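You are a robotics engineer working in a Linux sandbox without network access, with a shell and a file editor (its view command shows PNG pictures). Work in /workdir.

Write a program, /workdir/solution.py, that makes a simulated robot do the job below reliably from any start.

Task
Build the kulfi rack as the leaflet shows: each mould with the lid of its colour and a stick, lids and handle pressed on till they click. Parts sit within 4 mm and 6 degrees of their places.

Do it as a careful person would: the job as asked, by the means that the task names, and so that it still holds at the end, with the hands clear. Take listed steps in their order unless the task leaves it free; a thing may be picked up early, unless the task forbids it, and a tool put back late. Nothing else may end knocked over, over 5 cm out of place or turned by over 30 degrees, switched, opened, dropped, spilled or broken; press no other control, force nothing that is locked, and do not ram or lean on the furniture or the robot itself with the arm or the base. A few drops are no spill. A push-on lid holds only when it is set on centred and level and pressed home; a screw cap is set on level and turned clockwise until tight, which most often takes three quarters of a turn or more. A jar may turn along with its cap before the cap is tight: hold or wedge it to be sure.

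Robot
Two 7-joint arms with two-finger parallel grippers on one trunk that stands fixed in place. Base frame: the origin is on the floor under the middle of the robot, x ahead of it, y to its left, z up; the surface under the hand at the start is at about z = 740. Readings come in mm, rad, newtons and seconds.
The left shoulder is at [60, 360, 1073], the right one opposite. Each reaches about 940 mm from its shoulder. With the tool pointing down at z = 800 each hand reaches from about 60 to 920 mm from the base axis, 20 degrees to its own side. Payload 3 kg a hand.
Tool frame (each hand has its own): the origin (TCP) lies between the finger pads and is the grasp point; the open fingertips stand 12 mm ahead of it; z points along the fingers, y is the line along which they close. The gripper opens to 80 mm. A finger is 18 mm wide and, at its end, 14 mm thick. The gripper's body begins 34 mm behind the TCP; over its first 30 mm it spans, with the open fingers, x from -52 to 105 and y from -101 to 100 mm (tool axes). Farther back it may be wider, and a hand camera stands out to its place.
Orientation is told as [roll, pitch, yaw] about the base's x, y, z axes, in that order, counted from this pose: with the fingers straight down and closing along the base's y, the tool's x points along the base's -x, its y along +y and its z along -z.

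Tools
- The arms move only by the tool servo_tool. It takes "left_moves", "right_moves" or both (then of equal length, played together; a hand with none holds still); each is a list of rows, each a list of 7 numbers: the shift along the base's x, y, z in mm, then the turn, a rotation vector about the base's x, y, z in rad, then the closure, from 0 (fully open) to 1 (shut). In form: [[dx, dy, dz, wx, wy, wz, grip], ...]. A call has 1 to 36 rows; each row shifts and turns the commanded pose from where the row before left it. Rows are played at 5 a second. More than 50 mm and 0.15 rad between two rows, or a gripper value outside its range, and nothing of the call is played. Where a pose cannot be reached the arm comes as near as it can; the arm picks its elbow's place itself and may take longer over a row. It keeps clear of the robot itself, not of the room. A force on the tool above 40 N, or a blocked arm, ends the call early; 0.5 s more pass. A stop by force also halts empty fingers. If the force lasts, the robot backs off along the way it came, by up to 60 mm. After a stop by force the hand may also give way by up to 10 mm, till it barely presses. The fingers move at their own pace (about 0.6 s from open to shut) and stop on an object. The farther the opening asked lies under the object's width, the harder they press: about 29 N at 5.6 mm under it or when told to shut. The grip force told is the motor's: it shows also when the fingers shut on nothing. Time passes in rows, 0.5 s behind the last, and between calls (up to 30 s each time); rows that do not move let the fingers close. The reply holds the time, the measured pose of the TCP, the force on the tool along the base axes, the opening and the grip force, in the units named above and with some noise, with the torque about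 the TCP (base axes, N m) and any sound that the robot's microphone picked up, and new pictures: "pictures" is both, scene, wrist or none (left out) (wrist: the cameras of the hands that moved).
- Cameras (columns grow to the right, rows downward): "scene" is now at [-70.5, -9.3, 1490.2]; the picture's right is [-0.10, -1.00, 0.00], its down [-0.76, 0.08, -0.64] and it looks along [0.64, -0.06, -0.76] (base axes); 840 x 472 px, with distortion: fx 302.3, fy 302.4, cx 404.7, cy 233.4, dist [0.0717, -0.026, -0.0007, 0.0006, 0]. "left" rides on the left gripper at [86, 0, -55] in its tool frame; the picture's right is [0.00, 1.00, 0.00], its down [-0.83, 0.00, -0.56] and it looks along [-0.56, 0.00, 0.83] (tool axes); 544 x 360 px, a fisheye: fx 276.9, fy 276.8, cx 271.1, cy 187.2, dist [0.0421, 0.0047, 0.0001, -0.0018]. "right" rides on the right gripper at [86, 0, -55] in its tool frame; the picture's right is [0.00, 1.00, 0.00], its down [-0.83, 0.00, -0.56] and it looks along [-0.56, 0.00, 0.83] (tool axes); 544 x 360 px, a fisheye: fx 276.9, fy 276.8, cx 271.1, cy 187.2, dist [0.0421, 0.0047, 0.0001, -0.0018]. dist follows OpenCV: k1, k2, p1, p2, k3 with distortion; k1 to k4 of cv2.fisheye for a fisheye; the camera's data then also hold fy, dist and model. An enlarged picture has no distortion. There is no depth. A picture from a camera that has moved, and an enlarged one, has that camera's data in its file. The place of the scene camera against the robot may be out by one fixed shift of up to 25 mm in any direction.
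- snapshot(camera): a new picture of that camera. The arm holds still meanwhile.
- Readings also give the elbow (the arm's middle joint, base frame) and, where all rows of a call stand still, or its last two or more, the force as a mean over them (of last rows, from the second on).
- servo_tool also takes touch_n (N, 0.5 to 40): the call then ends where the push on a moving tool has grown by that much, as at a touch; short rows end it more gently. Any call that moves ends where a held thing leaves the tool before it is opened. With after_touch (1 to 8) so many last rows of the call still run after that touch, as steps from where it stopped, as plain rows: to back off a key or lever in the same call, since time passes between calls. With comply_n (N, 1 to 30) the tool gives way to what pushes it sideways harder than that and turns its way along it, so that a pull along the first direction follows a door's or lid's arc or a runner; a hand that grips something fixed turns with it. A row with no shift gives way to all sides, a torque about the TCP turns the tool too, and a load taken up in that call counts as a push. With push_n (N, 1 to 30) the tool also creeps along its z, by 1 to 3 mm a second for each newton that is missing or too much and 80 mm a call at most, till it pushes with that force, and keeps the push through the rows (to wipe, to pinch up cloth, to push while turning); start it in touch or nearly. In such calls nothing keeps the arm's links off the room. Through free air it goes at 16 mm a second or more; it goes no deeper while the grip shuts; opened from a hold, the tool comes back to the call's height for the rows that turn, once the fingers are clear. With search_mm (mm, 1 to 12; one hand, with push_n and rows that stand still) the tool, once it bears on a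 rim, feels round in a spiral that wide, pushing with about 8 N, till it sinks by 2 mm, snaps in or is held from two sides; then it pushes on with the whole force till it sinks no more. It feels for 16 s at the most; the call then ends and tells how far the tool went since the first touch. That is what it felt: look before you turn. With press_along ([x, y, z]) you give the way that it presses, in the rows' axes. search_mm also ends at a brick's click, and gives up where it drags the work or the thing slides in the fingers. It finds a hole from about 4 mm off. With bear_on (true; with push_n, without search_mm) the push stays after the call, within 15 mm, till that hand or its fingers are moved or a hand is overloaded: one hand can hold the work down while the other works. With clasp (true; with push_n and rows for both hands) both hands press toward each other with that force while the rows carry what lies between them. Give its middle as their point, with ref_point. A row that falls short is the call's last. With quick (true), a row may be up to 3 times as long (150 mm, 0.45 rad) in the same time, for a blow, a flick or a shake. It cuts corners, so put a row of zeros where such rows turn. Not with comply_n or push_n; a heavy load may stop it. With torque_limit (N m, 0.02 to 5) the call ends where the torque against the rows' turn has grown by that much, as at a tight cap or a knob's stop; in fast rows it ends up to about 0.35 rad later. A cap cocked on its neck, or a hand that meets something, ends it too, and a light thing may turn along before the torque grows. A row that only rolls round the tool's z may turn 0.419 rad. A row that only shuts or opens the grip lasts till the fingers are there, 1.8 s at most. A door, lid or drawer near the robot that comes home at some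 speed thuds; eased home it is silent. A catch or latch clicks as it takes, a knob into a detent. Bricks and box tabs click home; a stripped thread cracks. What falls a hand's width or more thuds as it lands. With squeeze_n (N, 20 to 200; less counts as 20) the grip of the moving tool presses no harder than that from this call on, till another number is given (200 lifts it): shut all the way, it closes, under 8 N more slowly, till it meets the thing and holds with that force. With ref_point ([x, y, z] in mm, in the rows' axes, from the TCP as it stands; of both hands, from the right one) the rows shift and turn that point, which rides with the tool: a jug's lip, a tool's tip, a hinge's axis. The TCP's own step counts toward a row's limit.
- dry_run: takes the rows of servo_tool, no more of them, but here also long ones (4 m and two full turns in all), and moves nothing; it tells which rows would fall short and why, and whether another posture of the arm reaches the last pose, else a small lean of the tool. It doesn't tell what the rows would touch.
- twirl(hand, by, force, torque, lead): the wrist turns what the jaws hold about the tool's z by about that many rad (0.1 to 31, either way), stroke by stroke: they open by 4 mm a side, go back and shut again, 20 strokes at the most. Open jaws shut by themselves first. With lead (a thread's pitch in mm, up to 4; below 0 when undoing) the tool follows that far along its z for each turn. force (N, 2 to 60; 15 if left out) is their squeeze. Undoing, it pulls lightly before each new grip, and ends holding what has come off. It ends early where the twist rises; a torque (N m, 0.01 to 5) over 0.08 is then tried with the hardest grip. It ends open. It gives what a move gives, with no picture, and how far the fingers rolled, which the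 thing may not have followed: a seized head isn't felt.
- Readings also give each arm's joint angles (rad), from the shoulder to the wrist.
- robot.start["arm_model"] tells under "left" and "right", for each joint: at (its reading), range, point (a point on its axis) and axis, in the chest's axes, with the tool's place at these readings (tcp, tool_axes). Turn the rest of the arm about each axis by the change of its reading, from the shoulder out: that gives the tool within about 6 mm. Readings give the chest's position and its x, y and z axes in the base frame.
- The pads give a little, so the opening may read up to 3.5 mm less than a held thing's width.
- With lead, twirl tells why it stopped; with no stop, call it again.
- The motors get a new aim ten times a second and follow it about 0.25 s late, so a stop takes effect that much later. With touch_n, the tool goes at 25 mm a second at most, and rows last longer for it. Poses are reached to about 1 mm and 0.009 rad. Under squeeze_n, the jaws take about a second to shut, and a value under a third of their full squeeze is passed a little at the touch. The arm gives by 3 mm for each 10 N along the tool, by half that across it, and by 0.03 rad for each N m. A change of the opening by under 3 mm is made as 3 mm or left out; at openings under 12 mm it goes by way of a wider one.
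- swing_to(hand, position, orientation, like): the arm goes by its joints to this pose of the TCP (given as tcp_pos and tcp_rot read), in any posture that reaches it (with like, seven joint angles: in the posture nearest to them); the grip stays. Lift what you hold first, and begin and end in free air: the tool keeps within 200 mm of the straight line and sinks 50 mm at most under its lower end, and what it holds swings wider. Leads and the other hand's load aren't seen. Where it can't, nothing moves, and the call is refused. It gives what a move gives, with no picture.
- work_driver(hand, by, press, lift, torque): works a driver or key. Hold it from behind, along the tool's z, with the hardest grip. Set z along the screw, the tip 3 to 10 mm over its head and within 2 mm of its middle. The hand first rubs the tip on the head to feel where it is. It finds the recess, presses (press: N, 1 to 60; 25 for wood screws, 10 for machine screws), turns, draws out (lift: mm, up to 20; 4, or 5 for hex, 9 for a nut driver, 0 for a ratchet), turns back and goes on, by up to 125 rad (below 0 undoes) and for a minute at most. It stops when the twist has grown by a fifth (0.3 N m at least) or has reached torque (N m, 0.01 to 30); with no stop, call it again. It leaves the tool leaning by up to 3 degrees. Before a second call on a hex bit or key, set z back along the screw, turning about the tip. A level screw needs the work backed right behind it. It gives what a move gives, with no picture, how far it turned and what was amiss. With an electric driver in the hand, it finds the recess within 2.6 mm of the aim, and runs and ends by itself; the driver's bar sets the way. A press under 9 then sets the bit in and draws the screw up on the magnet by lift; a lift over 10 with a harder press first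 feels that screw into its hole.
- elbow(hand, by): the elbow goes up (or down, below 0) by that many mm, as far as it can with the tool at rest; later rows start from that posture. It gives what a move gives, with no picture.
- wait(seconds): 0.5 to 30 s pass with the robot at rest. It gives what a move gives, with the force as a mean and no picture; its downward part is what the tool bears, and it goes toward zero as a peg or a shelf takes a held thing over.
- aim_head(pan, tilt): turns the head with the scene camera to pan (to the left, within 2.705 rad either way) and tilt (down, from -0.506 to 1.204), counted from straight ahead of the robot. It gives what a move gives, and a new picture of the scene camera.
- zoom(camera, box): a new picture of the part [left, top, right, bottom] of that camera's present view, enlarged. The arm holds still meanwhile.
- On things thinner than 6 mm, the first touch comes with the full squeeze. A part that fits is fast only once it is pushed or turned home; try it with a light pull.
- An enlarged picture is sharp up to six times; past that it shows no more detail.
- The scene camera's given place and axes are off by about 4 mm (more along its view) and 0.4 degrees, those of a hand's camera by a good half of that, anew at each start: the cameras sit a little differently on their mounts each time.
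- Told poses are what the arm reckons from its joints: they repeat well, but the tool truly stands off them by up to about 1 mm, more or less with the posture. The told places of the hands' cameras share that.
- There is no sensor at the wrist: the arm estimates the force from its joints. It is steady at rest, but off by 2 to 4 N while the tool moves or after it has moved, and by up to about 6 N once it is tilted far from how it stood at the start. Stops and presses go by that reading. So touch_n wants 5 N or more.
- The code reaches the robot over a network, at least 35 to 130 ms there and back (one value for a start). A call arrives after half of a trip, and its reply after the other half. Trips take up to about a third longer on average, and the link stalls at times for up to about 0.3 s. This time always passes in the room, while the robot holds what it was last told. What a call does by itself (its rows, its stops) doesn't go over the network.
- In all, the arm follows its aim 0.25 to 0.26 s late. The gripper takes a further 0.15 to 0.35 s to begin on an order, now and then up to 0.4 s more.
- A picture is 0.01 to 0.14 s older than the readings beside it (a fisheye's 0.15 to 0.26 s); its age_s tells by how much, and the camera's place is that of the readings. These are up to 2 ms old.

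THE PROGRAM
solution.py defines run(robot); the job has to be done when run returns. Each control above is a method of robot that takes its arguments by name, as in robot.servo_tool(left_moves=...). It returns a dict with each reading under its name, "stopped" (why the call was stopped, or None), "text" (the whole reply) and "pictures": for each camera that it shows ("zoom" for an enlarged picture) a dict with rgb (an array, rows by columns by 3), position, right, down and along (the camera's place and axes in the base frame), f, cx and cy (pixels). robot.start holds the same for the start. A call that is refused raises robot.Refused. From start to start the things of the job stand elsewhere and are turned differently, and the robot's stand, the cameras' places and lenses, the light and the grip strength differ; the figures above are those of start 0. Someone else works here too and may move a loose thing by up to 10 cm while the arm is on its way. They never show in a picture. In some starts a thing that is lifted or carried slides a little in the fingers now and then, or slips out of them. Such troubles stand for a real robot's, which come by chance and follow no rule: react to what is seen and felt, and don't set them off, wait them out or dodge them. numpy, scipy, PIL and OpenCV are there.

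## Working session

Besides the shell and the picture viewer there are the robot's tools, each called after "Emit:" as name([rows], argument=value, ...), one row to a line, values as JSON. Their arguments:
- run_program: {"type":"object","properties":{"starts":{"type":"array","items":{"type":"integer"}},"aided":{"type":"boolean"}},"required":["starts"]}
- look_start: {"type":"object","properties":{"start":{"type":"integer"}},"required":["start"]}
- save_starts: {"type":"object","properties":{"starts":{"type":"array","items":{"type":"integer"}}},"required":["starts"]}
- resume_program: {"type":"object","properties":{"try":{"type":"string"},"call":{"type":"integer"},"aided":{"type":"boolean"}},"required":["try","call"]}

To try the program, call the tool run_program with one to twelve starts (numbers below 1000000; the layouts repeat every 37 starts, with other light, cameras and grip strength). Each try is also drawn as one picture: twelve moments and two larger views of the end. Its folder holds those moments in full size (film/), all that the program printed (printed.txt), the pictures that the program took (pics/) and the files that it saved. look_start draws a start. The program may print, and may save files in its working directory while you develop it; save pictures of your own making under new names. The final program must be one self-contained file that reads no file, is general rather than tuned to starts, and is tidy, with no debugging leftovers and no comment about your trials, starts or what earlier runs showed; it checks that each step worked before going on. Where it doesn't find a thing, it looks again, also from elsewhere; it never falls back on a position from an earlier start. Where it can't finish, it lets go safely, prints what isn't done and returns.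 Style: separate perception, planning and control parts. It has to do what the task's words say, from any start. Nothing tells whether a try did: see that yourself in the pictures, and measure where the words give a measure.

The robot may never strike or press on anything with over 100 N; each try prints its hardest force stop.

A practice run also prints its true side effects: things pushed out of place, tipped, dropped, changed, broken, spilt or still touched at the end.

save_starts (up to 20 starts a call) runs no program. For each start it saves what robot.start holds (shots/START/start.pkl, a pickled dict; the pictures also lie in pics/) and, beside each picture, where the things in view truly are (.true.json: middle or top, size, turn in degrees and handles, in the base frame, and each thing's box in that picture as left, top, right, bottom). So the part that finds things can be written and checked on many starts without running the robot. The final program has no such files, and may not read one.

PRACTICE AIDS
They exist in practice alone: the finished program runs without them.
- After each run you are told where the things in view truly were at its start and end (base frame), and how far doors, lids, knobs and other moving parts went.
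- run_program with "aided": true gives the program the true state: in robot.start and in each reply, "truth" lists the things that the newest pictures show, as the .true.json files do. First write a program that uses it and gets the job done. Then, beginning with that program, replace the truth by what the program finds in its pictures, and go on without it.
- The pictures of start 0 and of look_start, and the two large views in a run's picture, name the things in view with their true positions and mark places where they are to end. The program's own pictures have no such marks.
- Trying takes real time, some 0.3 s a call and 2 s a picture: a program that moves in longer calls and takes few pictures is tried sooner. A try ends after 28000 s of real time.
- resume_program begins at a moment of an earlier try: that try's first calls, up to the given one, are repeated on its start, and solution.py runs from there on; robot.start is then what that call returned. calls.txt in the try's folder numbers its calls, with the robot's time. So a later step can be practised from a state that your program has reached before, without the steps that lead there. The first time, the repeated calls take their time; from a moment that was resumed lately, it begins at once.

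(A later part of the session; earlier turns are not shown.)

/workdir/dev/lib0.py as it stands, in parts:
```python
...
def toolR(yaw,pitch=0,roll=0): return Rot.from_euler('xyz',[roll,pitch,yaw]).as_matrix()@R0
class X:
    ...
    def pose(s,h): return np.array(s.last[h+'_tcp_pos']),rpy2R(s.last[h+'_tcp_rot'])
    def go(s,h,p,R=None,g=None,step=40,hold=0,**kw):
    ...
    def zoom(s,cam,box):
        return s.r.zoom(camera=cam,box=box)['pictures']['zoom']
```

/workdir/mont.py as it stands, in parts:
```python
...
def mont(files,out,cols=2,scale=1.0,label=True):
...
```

View /workdir/pics/a.png

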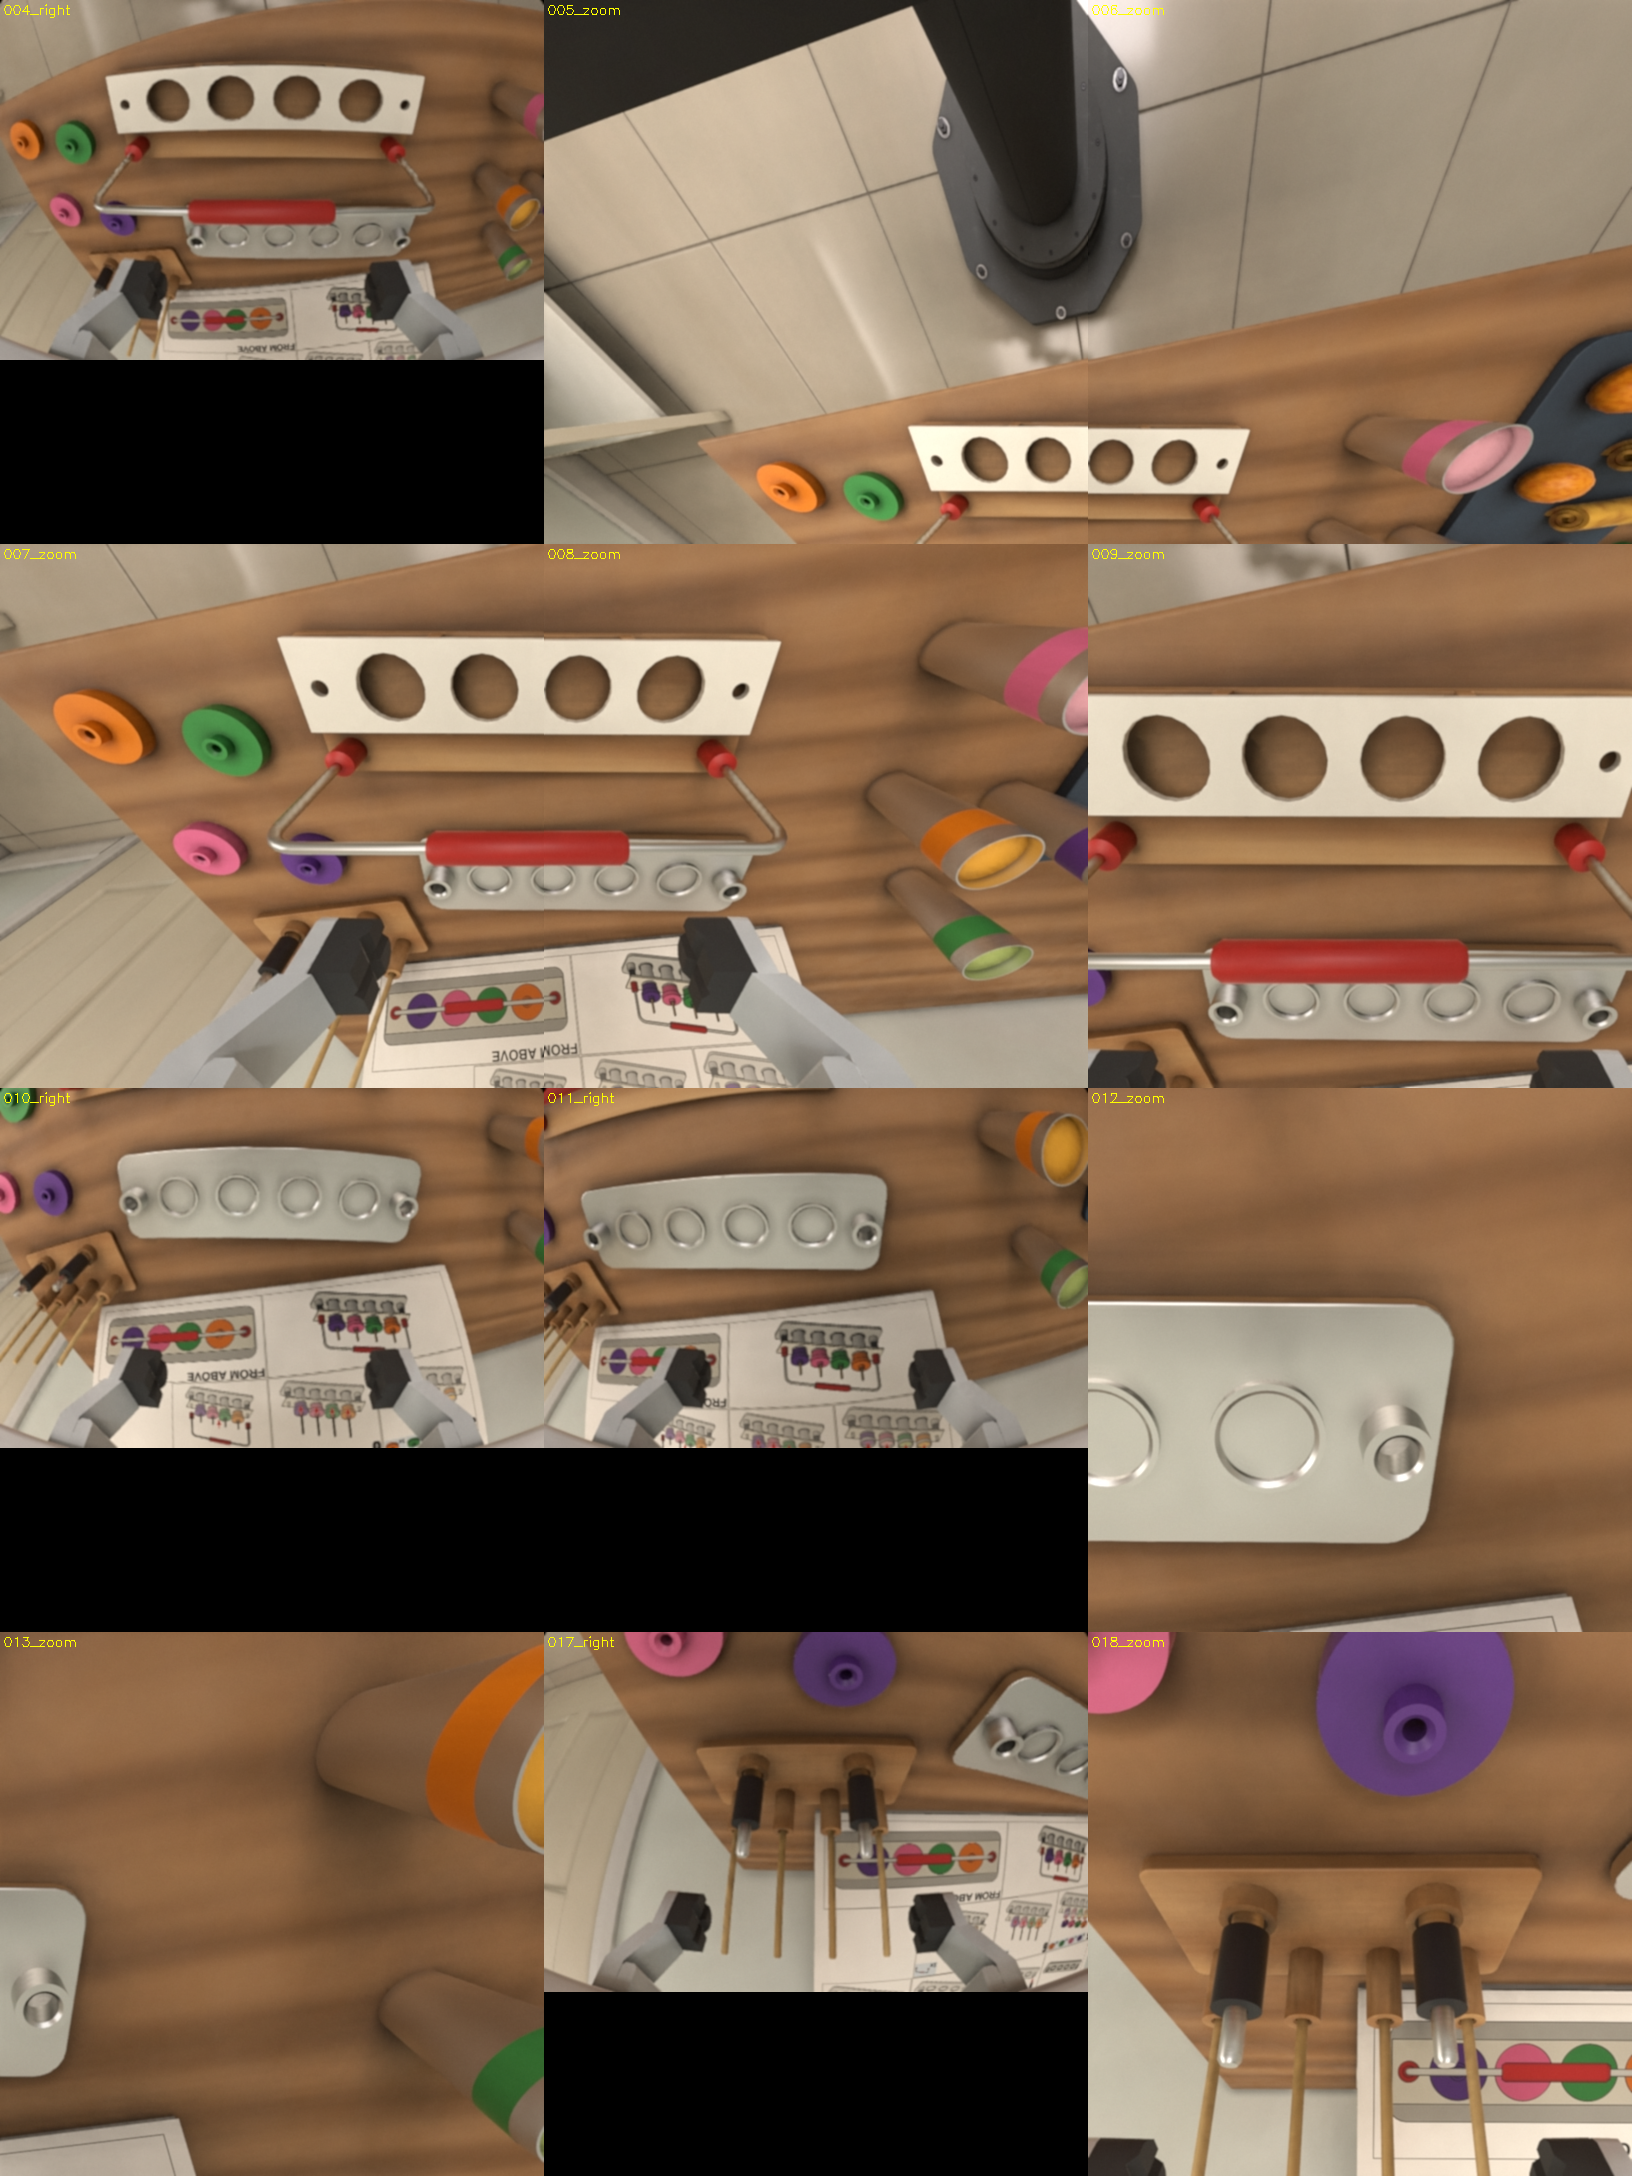

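View /workdir/pics/b.png

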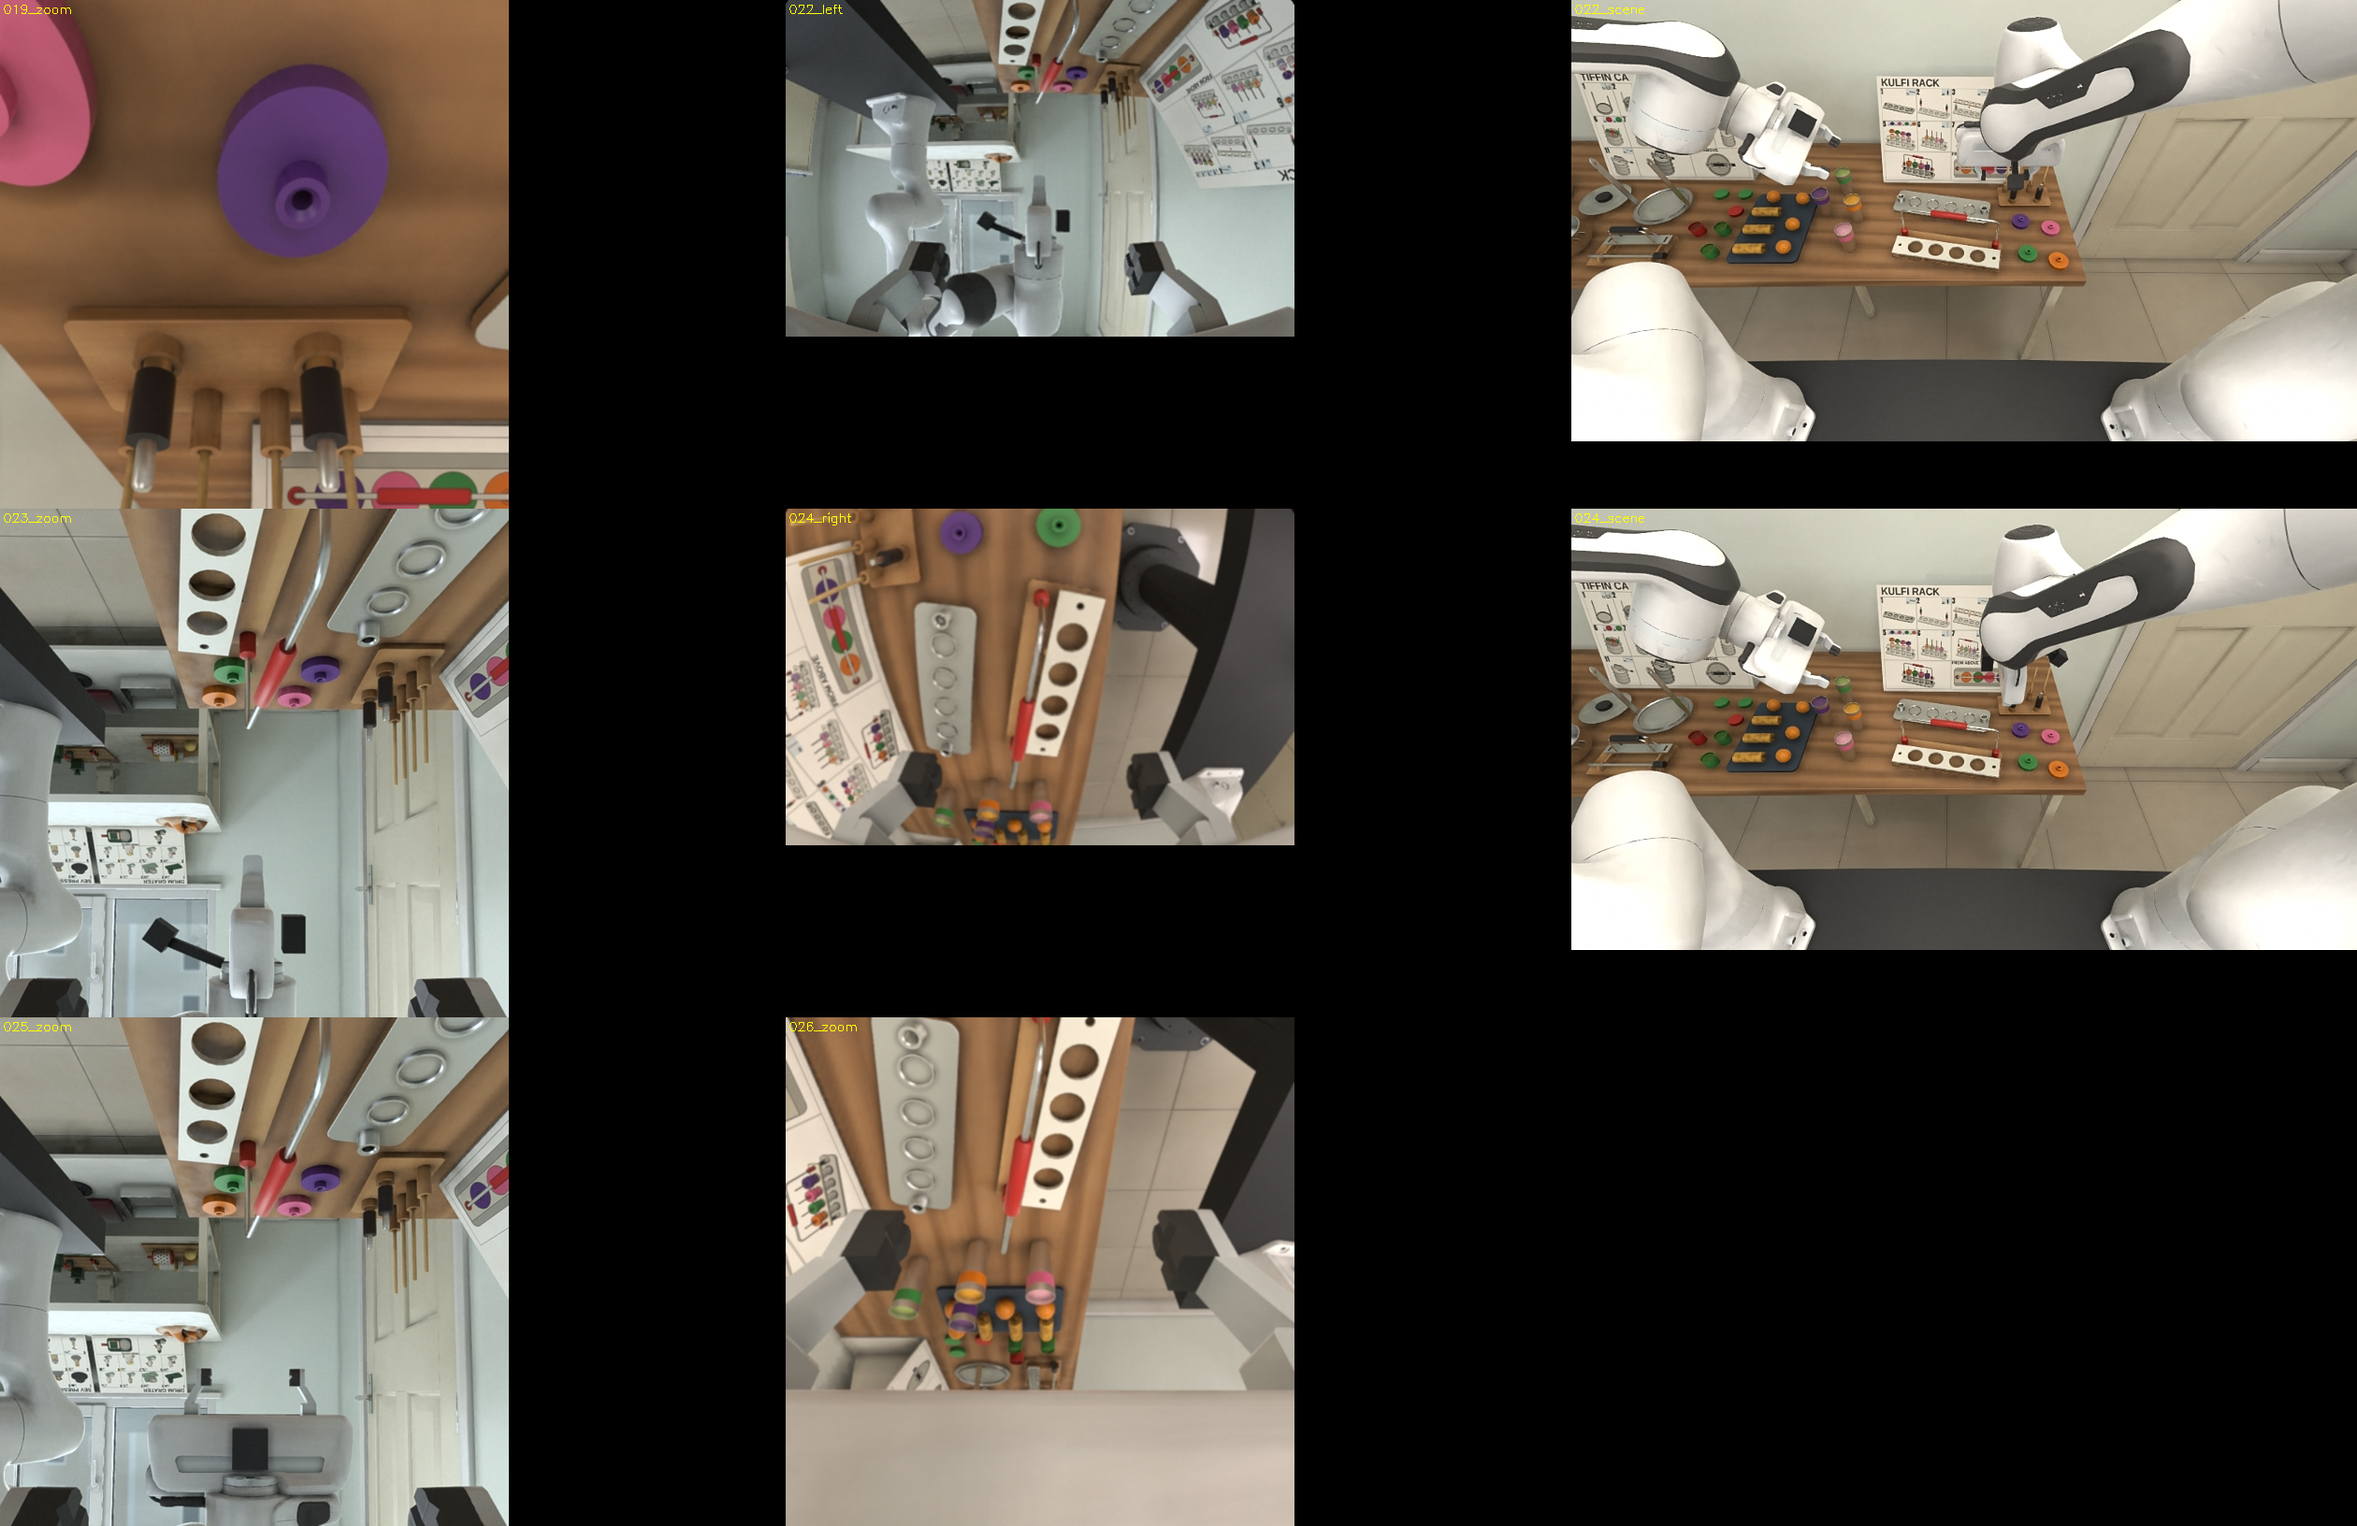

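```bash
cd /workdir; cat > dev/rect.py <<'E'
import numpy as np, json, cv2
def load(p):
    d=json.load(open(p+'.json')); d={k:(np.array(v) if isinstance(v,list) else v) for k,v in d.items()}
    d['rgb']=cv2.imread(p+'.png')[:,:,::-1].copy(); return d
def proj(c,P):
    Q=(np.asarray(P,float)-c['position'])@np.array([c['right'],c['down'],c['along']]).T
    x,y,z=Q[...,0],Q[...,1],Q[...,2]
    m=c.get('model')
    if m=='fisheye':
        r=np.hypot(x,y)+1e-9; t=np.arctan2(r,z); k=c['dist']
        td=t*(1+k[0]*t**2+k[1]*t**4+k[2]*t**6+k[3]*t**8); x,y=x/r*td,y/r*td
    else:
        x,y=x/z,y/z
        if m=='radial':
            k=c['dist']; r2=x*x+y*y; g=1+k[0]*r2+k[1]*r2**2+k[4]*r2**3
            x,y=x*g+2*k[2]*x*y+k[3]*(r2+2*x*x),y*g+k[2]*(r2+2*y*y)+2*k[3]*x*y
    return np.stack([c['f']*x+c['cx'],c.get('fy',c['f'])*y+c['cy']],-1)
def rect(c,o,u,v,ur,vr,s=4,grid=10):
    U=np.arange(ur[0],ur[1],1/s); V=np.arange(vr[1],vr[0],-1/s)
    P=np.array(o,float)+U[None,:,None]*np.array(u,float)+V[:,None,None]*np.array(v,float)
    m=proj(c,P).astype(np.float32)
    im=cv2.remap(c['rgb'][:,:,::-1].copy(),m[...,0],m[...,1],cv2.INTER_CUBIC)
    ov=im.copy()
    for a in range(int(np.ceil(ur[0]/grid))*grid,int(ur[1]),grid):
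        x=int(round((a-ur[0])*s)); cv2.line(ov,(x,0),(x,im.shape[0]),(255,255,0),1)
        if a%(2*grid)==0: cv2.putText(im,str(a),(x+1,10),0,0.35,(255,0,0),1);cv2.putText(ov,str(a),(x+1,10),0,0.35,(255,0,0),1)
    for a in range(int(np.ceil(vr[0]/grid))*grid,int(vr[1]),grid):
        y=int(round((vr[1]-a)*s)); cv2.line(ov,(0,y),(im.shape[1],y),(255,255,0),1)
        if a%(2*grid)==0: cv2.putText(im,str(a),(1,y-1),0,0.35,(255,0,0),1);cv2.putText(ov,str(a),(1,y-1),0,0.35,(255,0,0),1)
    return cv2.addWeighted(im,0.72,ov,0.28,0)
E
python3 - <<'E'
import sys; sys.path.insert(0,'dev')
from rect import *; from mont import mont
P='runs/005_start5/pics/'
a=rect(load(P+'023_zoom'),[451.5,-99.7,999.5],[-1,0,0],[0,0,1],(-80,130),(-20,150),4)
b=rect(load(P+'025_zoom'),[448.8,-98.9,1000.2],[-1,0,0],[0,0,1],(-120,120),(-20,150),4)
c=rect(load(P+'022_left'),[451.5,-99.7,999.5],[-1,0,0],[0,0,1],(-120,300),(-20,320),2,20)
mont([a,b,c],'pics/a.png',2)
E
```

```text
(no output)
```

View /workdir/pics/a.png

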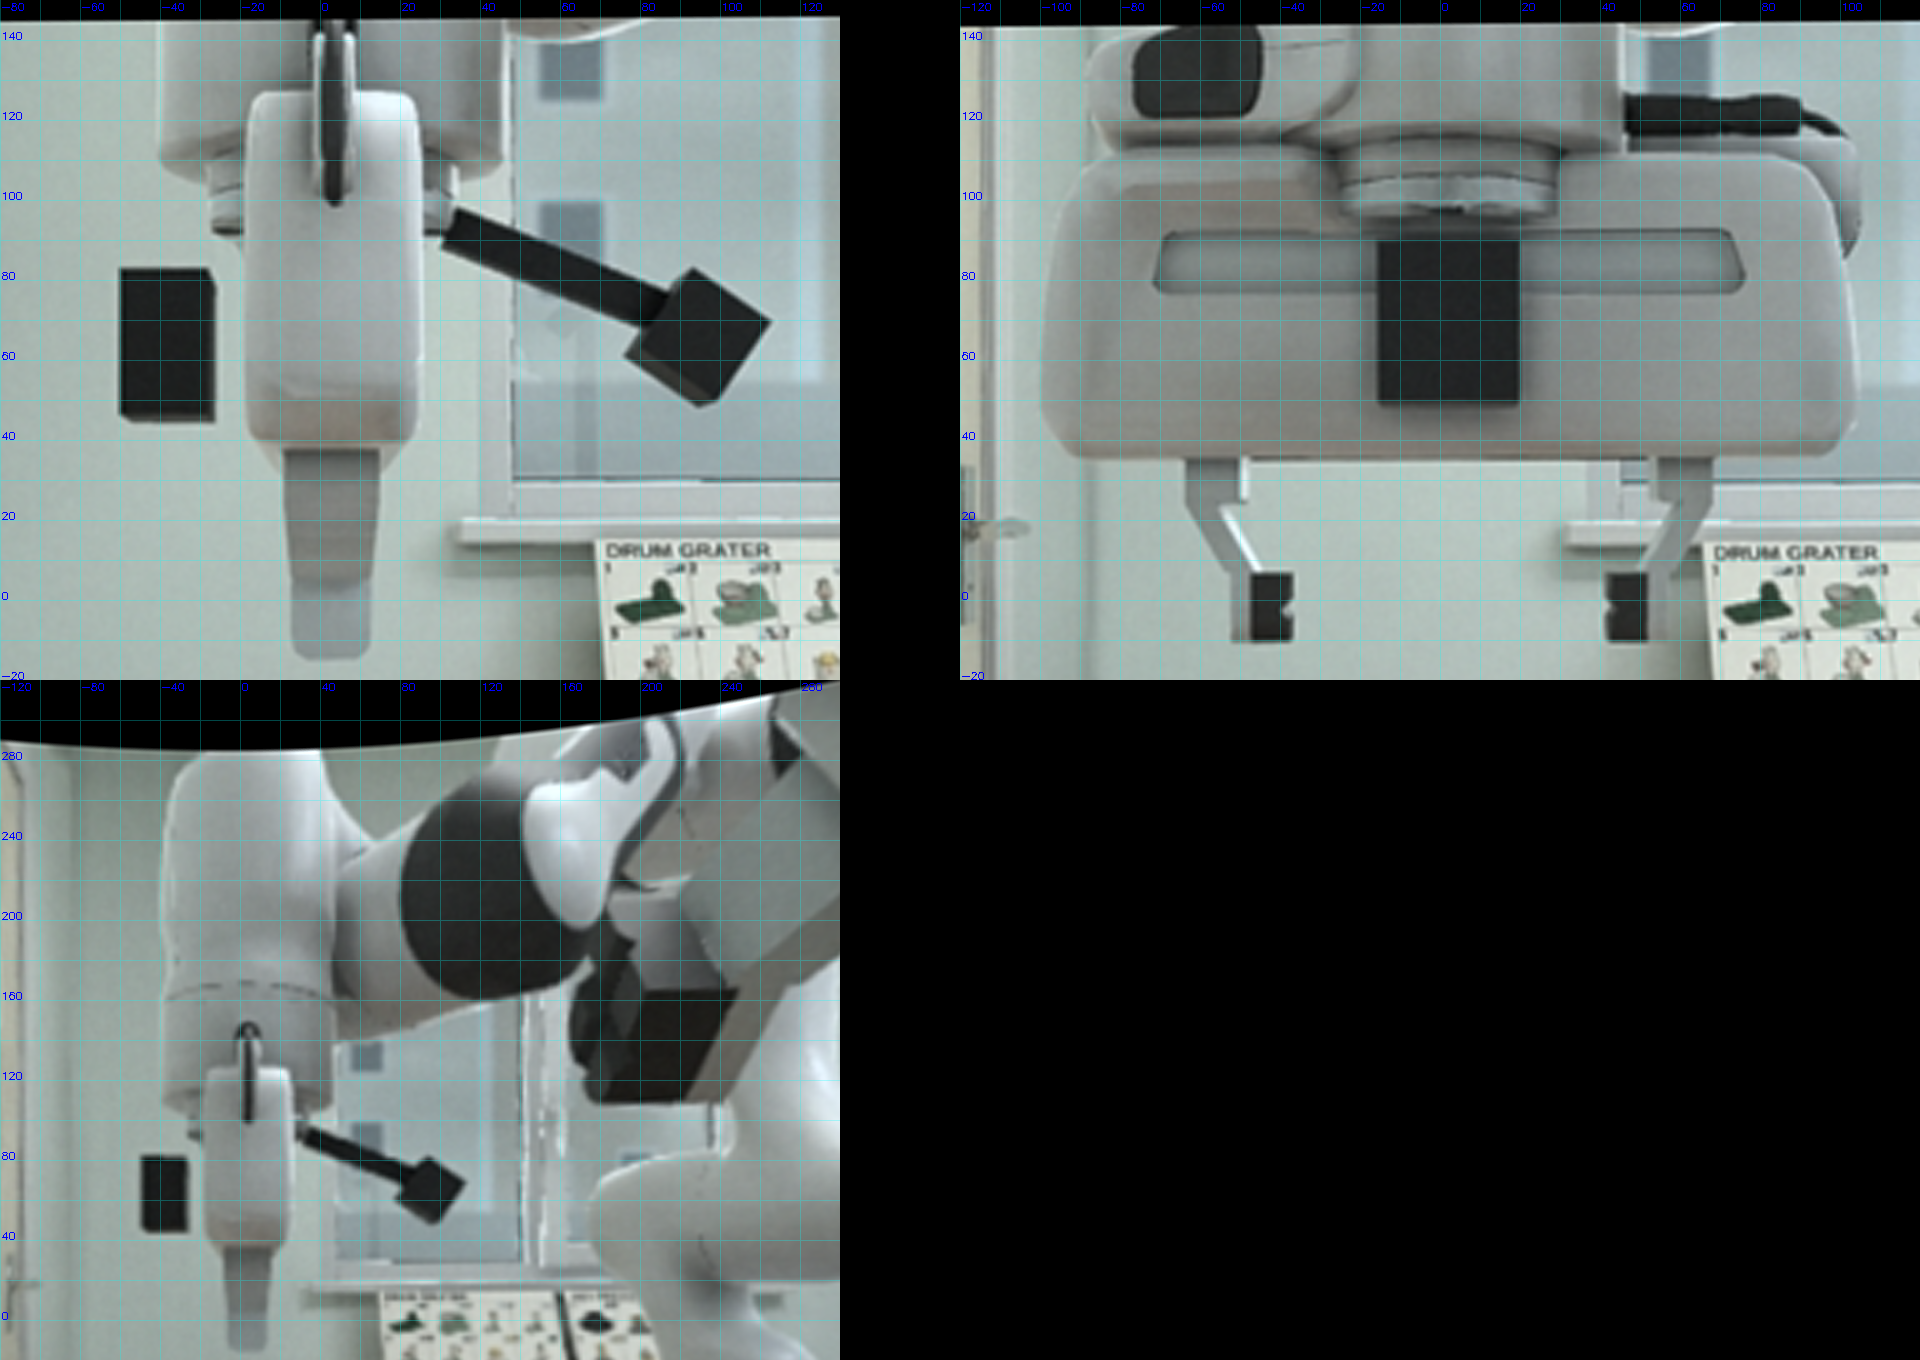

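```bash
cd /workdir; python3 - <<'E'
import sys; sys.path.insert(0,'dev')
from rect import *; from mont import mont
P='runs/005_start5/pics/'; Q='runs/004_start5/pics/'
def ax(d): a=np.radians(d); return np.array([np.cos(a),np.sin(a),0]),np.array([-np.sin(a),np.cos(a),0])
u,v=ax(-100)
a=rect(load(Q+'007_zoom'),[420,25,765],u,v,(-150,150),(-40,60),6)
b=rect(load(P+'004_right'),[420,25,765],u,v,(-150,150),(-40,60),6)
u,v=ax(-101)
c=rect(load(P+'010_right'),[590,39,748],u,v,(-150,150),(-50,50),6)
mont([a,b,c],'pics/a.png',1)
E
```

```text
(no output)
```

View /workdir/pics/a.png

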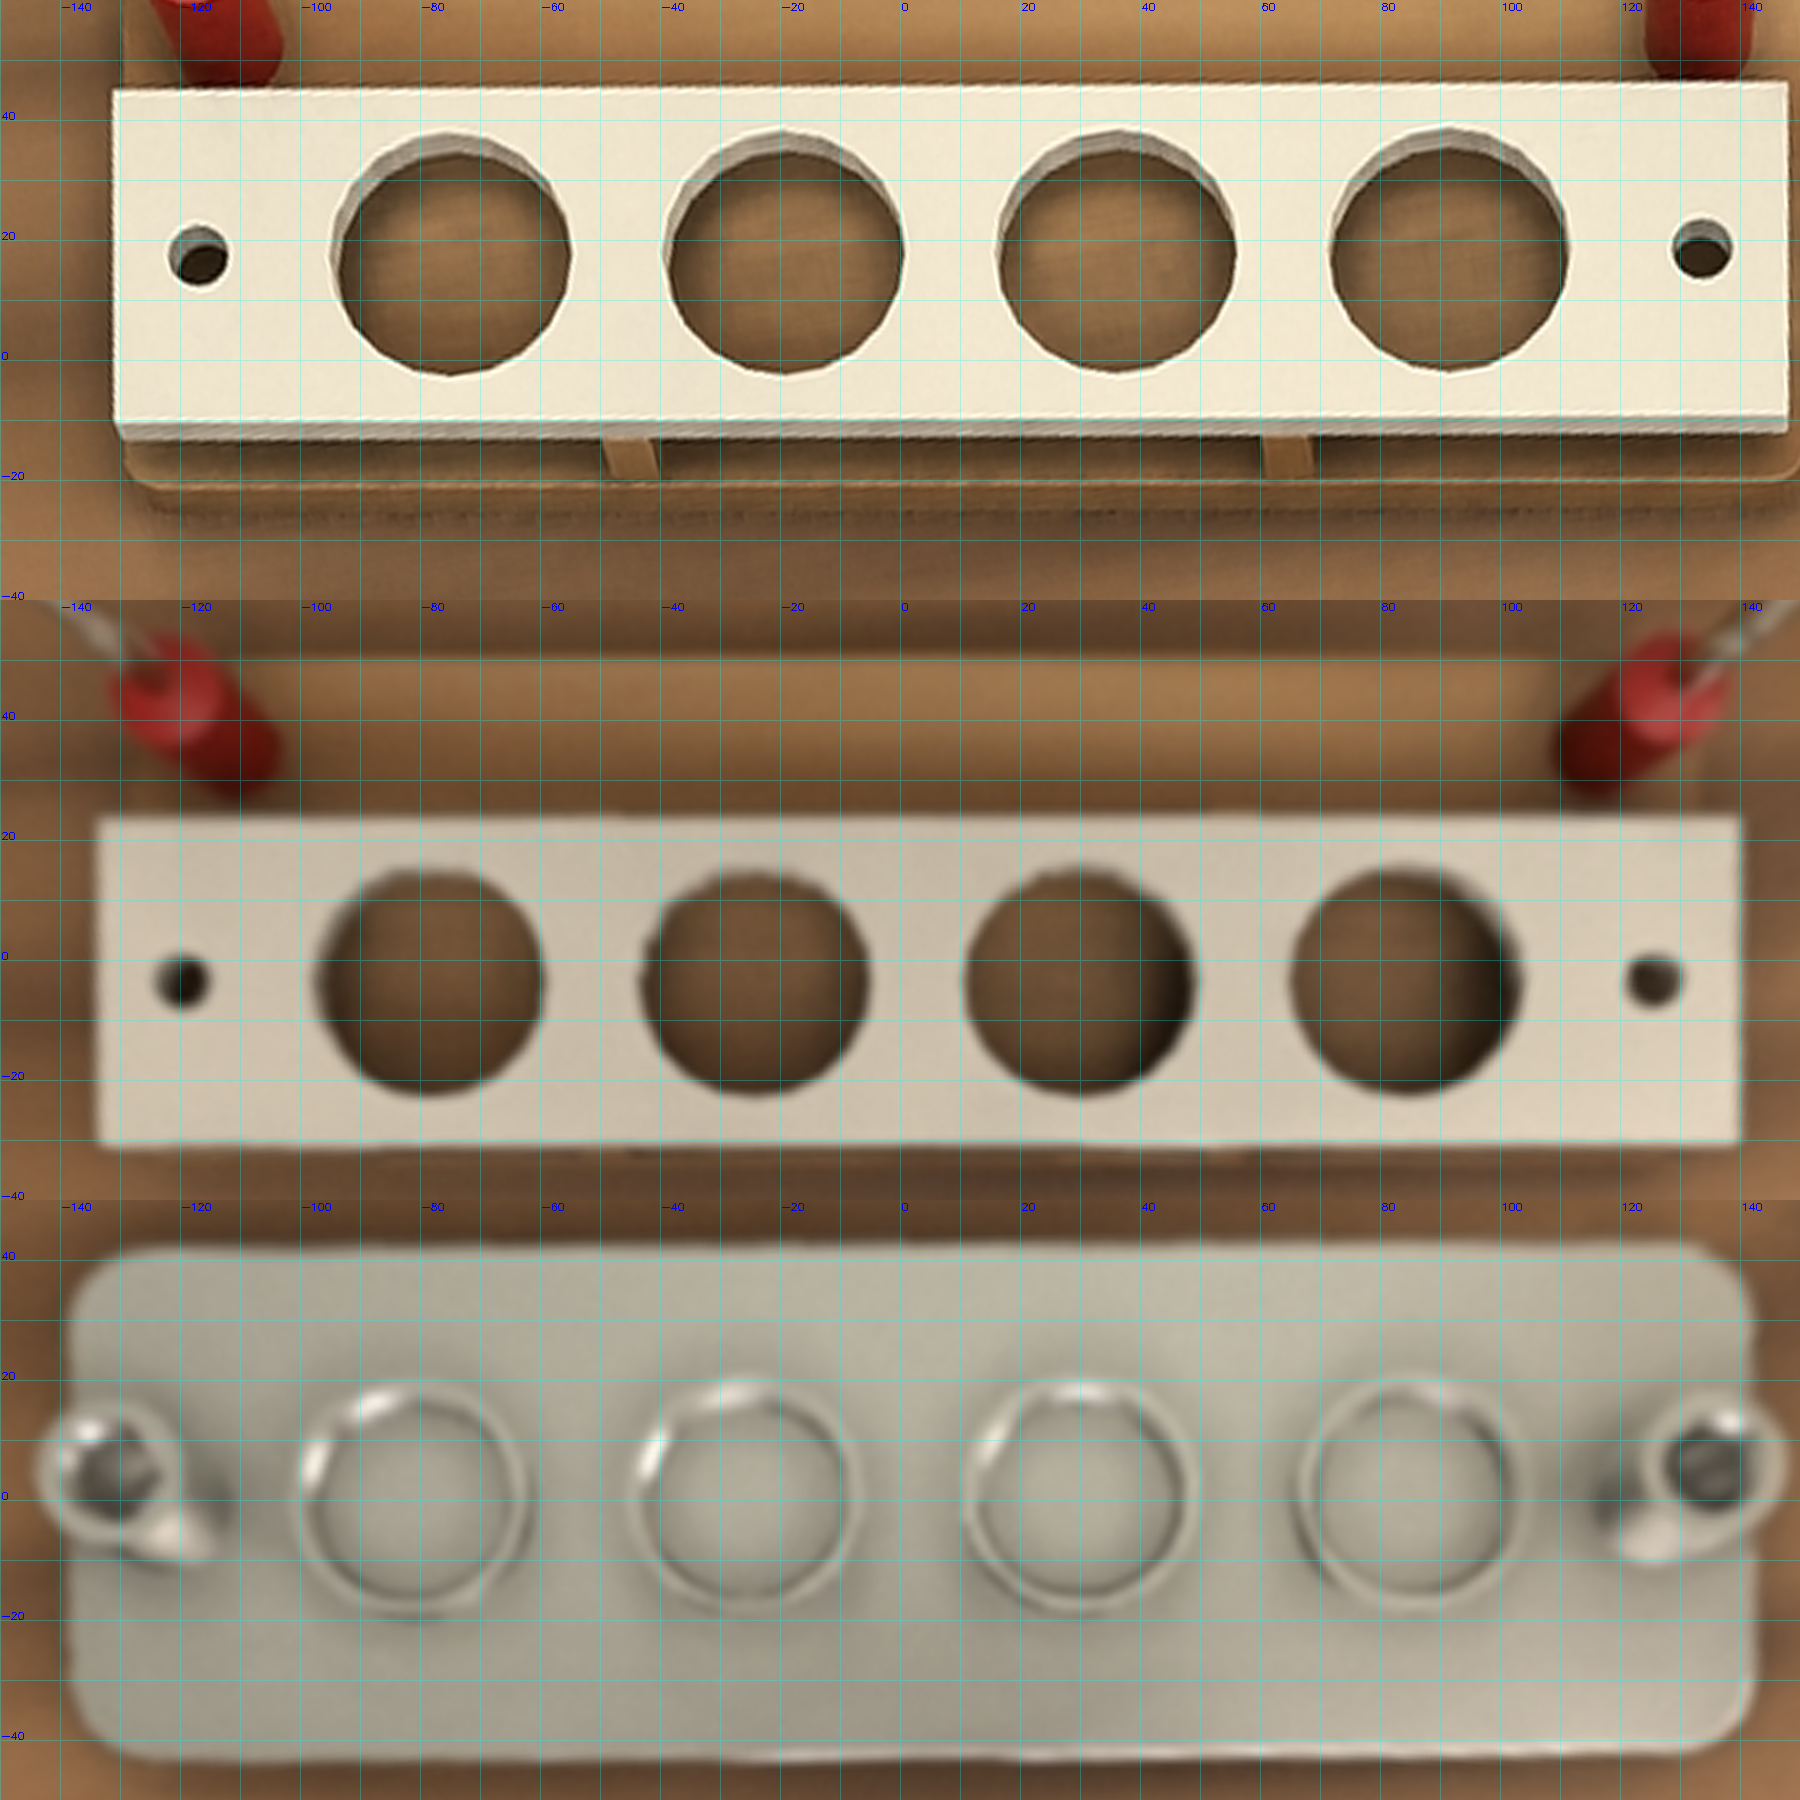

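```bash
cd /workdir; cat >> dev/lib0.py <<'E'
def zoom_at(x,h,P,half):
    p,R=x.pose(h); c=p+R@np.array([86,0,-55.]); A=R@np.array([[0,1,0],[-0.8276,0,-0.5613],[-0.5613,0,0.8276]]).T
    q=(np.array(P)-c)@A; r=np.hypot(q[0],q[1]); t=np.arctan2(r,q[2]); t*=1+0.042*t*t
    u,v=271+277*t*q[0]/r,187+277*t*q[1]/r
    return x.zoom(h,[int(max(0,u-half)),int(max(0,v-half)),int(min(544,u+half)),int(min(360,v+half))])
E
cat dev/lib0.py - > solution.py <<'E'
def run(robot):
    x=X(robot)
    x.go('left',[400,450,1100])
    x.go('right',[450,-100,1000],toolR(0))
    def rows(rs,**kw):
        x.last=robot.servo_tool(right_moves=rs,**kw); print(rs[0],len(rs),x.last['right_tcp_pos'],x.last['right_tcp_rot'],x.last['right_joint angles'],x.last['right_wrist_force'],x.last['time_s'])
    for i in range(3): rows([[0]*7])
    for i in range(6): rows([[0.3,0,0,0,0,0,0]])
    for i in range(6): rows([[0,0.3,0,0,0,0,0]])
    for i in range(4): rows([[0,-1,0,0,0,0,0]]+[[0]*7]*3)
    for i in range(4): rows([[0,0,-2,0,0,0,0]]*3)
    for i in range(4): rows([[0,0,-2,0,0,0,0]]*3,touch_n=8)
    x.last=robot.wait(seconds=3); print(x.last['right_tcp_pos'])
    x.go('right',[380,-203,950],toolR(0,-0.5))
    x.go('right',[500,-203,850],toolR(0,-0.75))
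    zoom_at(x,'right',[610,-167,785],55)
    zoom_at(x,'right',[650,-203,810],80)
    zoom_at(x,'right',[534,-182,750],50)
    x.go('right',[380,-203,950],toolR(0,-0.5))
    x.go('right',[330,30,950],toolR(-0.17,-0.75))
    x.go('right',[330,40,860],toolR(-0.17,-0.75))
    zoom_at(x,'right',[460,20,810],150)
    zoom_at(x,'right',[440,-100,780],50)
    x.go('right',[330,30,950],toolR(-0.17,-0.75))
    x.go('right',[450,-300,1000],toolR(0))
    x.go('left',[330,277,950],toolR(0,-0.75))
    x.go('left',[350,277,860],toolR(0,-0.75))
    zoom_at(x,'left',[444,277,785],70)
    x.go('left',[350,277,1000],toolR(0,0))
    x.go('left',[600,159,1000],toolR(0,0))
    x.go('left',[610,159,830],toolR(0,0))
    zoom_at(x,'left',[613.3,158.8,760],50)
    x.go('left',[600,159,1000],toolR(0,0))
    x.go('left',[600,100,1050],toolR(0,-0.5),pictures='wrist')
E
```

```text
(no output)
```

Emit:
run_program(starts=[5])

```text
start 5: the program ran to its end; ended at 62 s after 51 calls; force stops 0; side effects: none; picture: runs/006_start5/film.png
truly, at the start (base frame, mm): kulfi rack base middle [590.0, 39.0, 753.0], turned -101.0 degrees; rack post middle [610.0, -167.0, 782.0], turned -90.0 degrees; rack post middle [610.0, -239.0, 782.0], turned -90.0 degrees; holed deck middle [420.0, 25.0, 762.0], turned -100.0 degrees; orange kulfi mould middle [545.0, 275.0, 782.0], turned -52.0 degrees; bamboo stick middle [650.0, -149.0, 810.0], turned -90.0 degrees; green kulfi mould middle [651.0, 323.0, 782.0], turned 30.0 degrees; bamboo stick middle [650.0, -185.0, 810.0], turned -90.0 degrees; pink kulfi mould middle [444.0, 277.0, 782.0], turned 163.0 degrees; bamboo stick middle [650.0, -221.0, 810.0], turned -90.0 degrees; purple kulfi mould middle [568.0, 365.0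, 782.0], turned 117.0 degrees; bamboo stick middle [650.0, -257.0, 810.0], turned -90.0 degrees; orange mould lid middle [403.0, -259.0, 749.0], turned -142.0 degrees; green mould lid middle [425.0, -186.0, 749.0], turned -95.0 degrees; pink mould lid middle [509.0, -259.0, 749.0], turned 146.0 degrees; purple mould lid middle [534.0, -182.0, 749.0], turned 18.0 degrees
truly, at the end (base frame, mm): kulfi rack base middle [590.0, 39.0, 753.0], turned -101.0 degrees; rack post middle [610.0, -167.0, 782.0], turned -90.0 degrees; rack post middle [610.0, -239.0, 782.0], turned -90.0 degrees; holed deck middle [420.0, 25.0, 762.0], turned -100.0 degrees; orange kulfi mould middle [545.0, 275.0, 782.0], turned -52.0 degrees; bamboo stick middle [650.0, -149.0, 810.0], turned -90.0 degrees; green kulfi mould middle [651.0, 323.0, 782.0], turned 30.0 degrees; bamboo stick middle [650.0, -185.0, 810.0], turned -90.0 degrees; pink kulfi mould middle [444.0, 277.0, 782.0], turned 163.0 degrees; bamboo stick middle [650.0, -221.0, 810.0], turned -90.0 degrees; purple kulfi mould middle [568.0, 365.0, 782.0], turned 117.0 degrees; bamboo stick middle [650.0, -257.0, 810.0], turned -90.0 degrees; orange mould lid middle [403.0, -259.0, 749.0], turned -142.0 degrees; green mould lid middle [425.0, -186.0, 749.0], turned -95.0 degrees; pink mould lid middle [509.0, -259.0, 749.0], turned 146.0 degrees; purple mould lid middle [534.0, -182.0, 749.0], turned 18.0 degrees
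84, 0.539] [-0.2, 1.3, 1.2] 22.2
[0, 0, -2, 0, 0, 0, 0] 3 [450.9, -102.3, 987.7] [0.0, 0.002, 0.0] [0.272, -0.127, 0.309, 2.443, 0.052, 0.822, 0.543] [-0.6, 0.1, 0.4] 23.4
[0, 0, -2, 0, 0, 0, 0] 3 [451.3, -103.4, 981.7] [0.0, 0.0, 0.0] [0.272, -0.117, 0.309, 2.45, 0.049, 0.805, 0.543] [-0.9, 0.8, 0.6] 24.5
[0, 0, -2, 0, 0, 0, 0] 3 [451.3, -102.3, 976.3] [0.0, 0.0, 0.0] [0.272, -0.105, 0.311, 2.454, 0.045, 0.789, 0.548] [-2.5, 1.2, 0.6] 25.6
[0, 0, -2, 0, 0, 0, 0] 3 [451.6, -102.4, 969.5] [0.0, 0.002, 0.002] [0.271, -0.093, 0.311, 2.459, 0.04, 0.771, 0.552] [-1.1, 2.6, 1.5] 26.8
[0, 0, -2, 0, 0, 0, 0] 3 [451.5, -102.6, 964.3] [0.0, 0.0, 0.002] [0.271, -0.082, 0.312, 2.464, 0.037, 0.756, 0.555] [-0.7, 3.1, 1.7] 28.0
[0, 0, -2, 0, 0, 0, 0] 3 [451.7, -102.4, 958.3] [0.0, 0.002, 0.0] [0.271, -0.07, 0.312, 2.47, 0.031, 0.74, 0.559] [1.0, 2.5, 1.0] 29.1
[0, 0, -2, 0, 0, 0, 0] 3 [451.5, -102.4, 951.8] [0.0, 0.0, 0.0] [0.271, -0.056, 0.312, 2.475, 0.026, 0.721, 0.562] [-2.3, 1.0, 1.9] 30.3
[451.4, -102.4, 951.8]
right go [ 380 -203  950] err [-0.3  0.3  0.9] [-0.002 -0.005  0.003] F [-1.6, 4.3, 1.0] gap 80.1 None 35.6
right go [ 500 -203  850] err [-0.1  0.  -1.1] [0.004 0.005 0.001] F [-0.8, 3.6, 0.3] gap 80.1 None 38.7
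right go [ 380 -203  950] err [ 44.4  -0.7 -36.5] [ 0.002 -0.088 -0.002] F [-0.9, 2.4, 1.1] gap 80.1 None 40.2
right go [330  30 950] err [0.4 0.3 0.2] [-0.004 -0.006 -0.001] F [0.5, 3.3, 0.0] gap 80.1 None 44.2
right go [330  40 860] err [-0.3  0.  -0.5] [ 0.004 -0.001 -0.002] F [-1.2, 2.7, 0.6] gap 80.1 None 45.4
right go [330  30 950] err [-0.3  0.2  0.2] [ 0.002  0.012 -0.001] F [-1.4, 2.9, 0.9] gap 80.1 None 46.7
right go [ 450 -300 1000] err [ 1.1 -0.1 -0.8] [ 0.002 -0.007  0.004] F [-2.4, 1.9, 1.8] gap 80.1 None 49.0
left go [330 277 950] err [32.9 79.1 69.3] [0.003 0.348 0.001] F [1.0, 0.1, -0.2] gap 80.1 None 52.5
left go [350 277 860] err [ 14.1  78.  157.9] [ 0.003  0.351 -0.   ] F [0.9, 0.7, 0.2] gap 80.1 None 53.3
left go [ 350  277 1000] err [-0.8  0.3  0.3] [ 0.    -0.004  0.003] F [0.1, -0.1, 0.0] gap 80.1 None 54.7
left go [ 600  159 1000] err [ 0.4  0.4 -0.3] [-0.003 -0.004  0.004] F [-0.6, 1.9, 1.1] gap 80.1 None 56.8
left go [610 159 830] err [-0.1 -0.5  0.5] [-0.003  0.005 -0.004] F [0.2, -0.7, 0.6] gap 80.1 None 58.4
left go [ 600  159 1000] err [0.2 0.1 0.5] [ 0.004 -0.003 -0.005] F [0.1, -2.3, -0.2] gap 80.1 None 60.0
left go [ 600  100 1050] err [-0.7 -0.6  0.4] [-0.004 -0.001  0.003] F [-0.4, -1.5, 0.9] gap 80.1 None 61.5
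```

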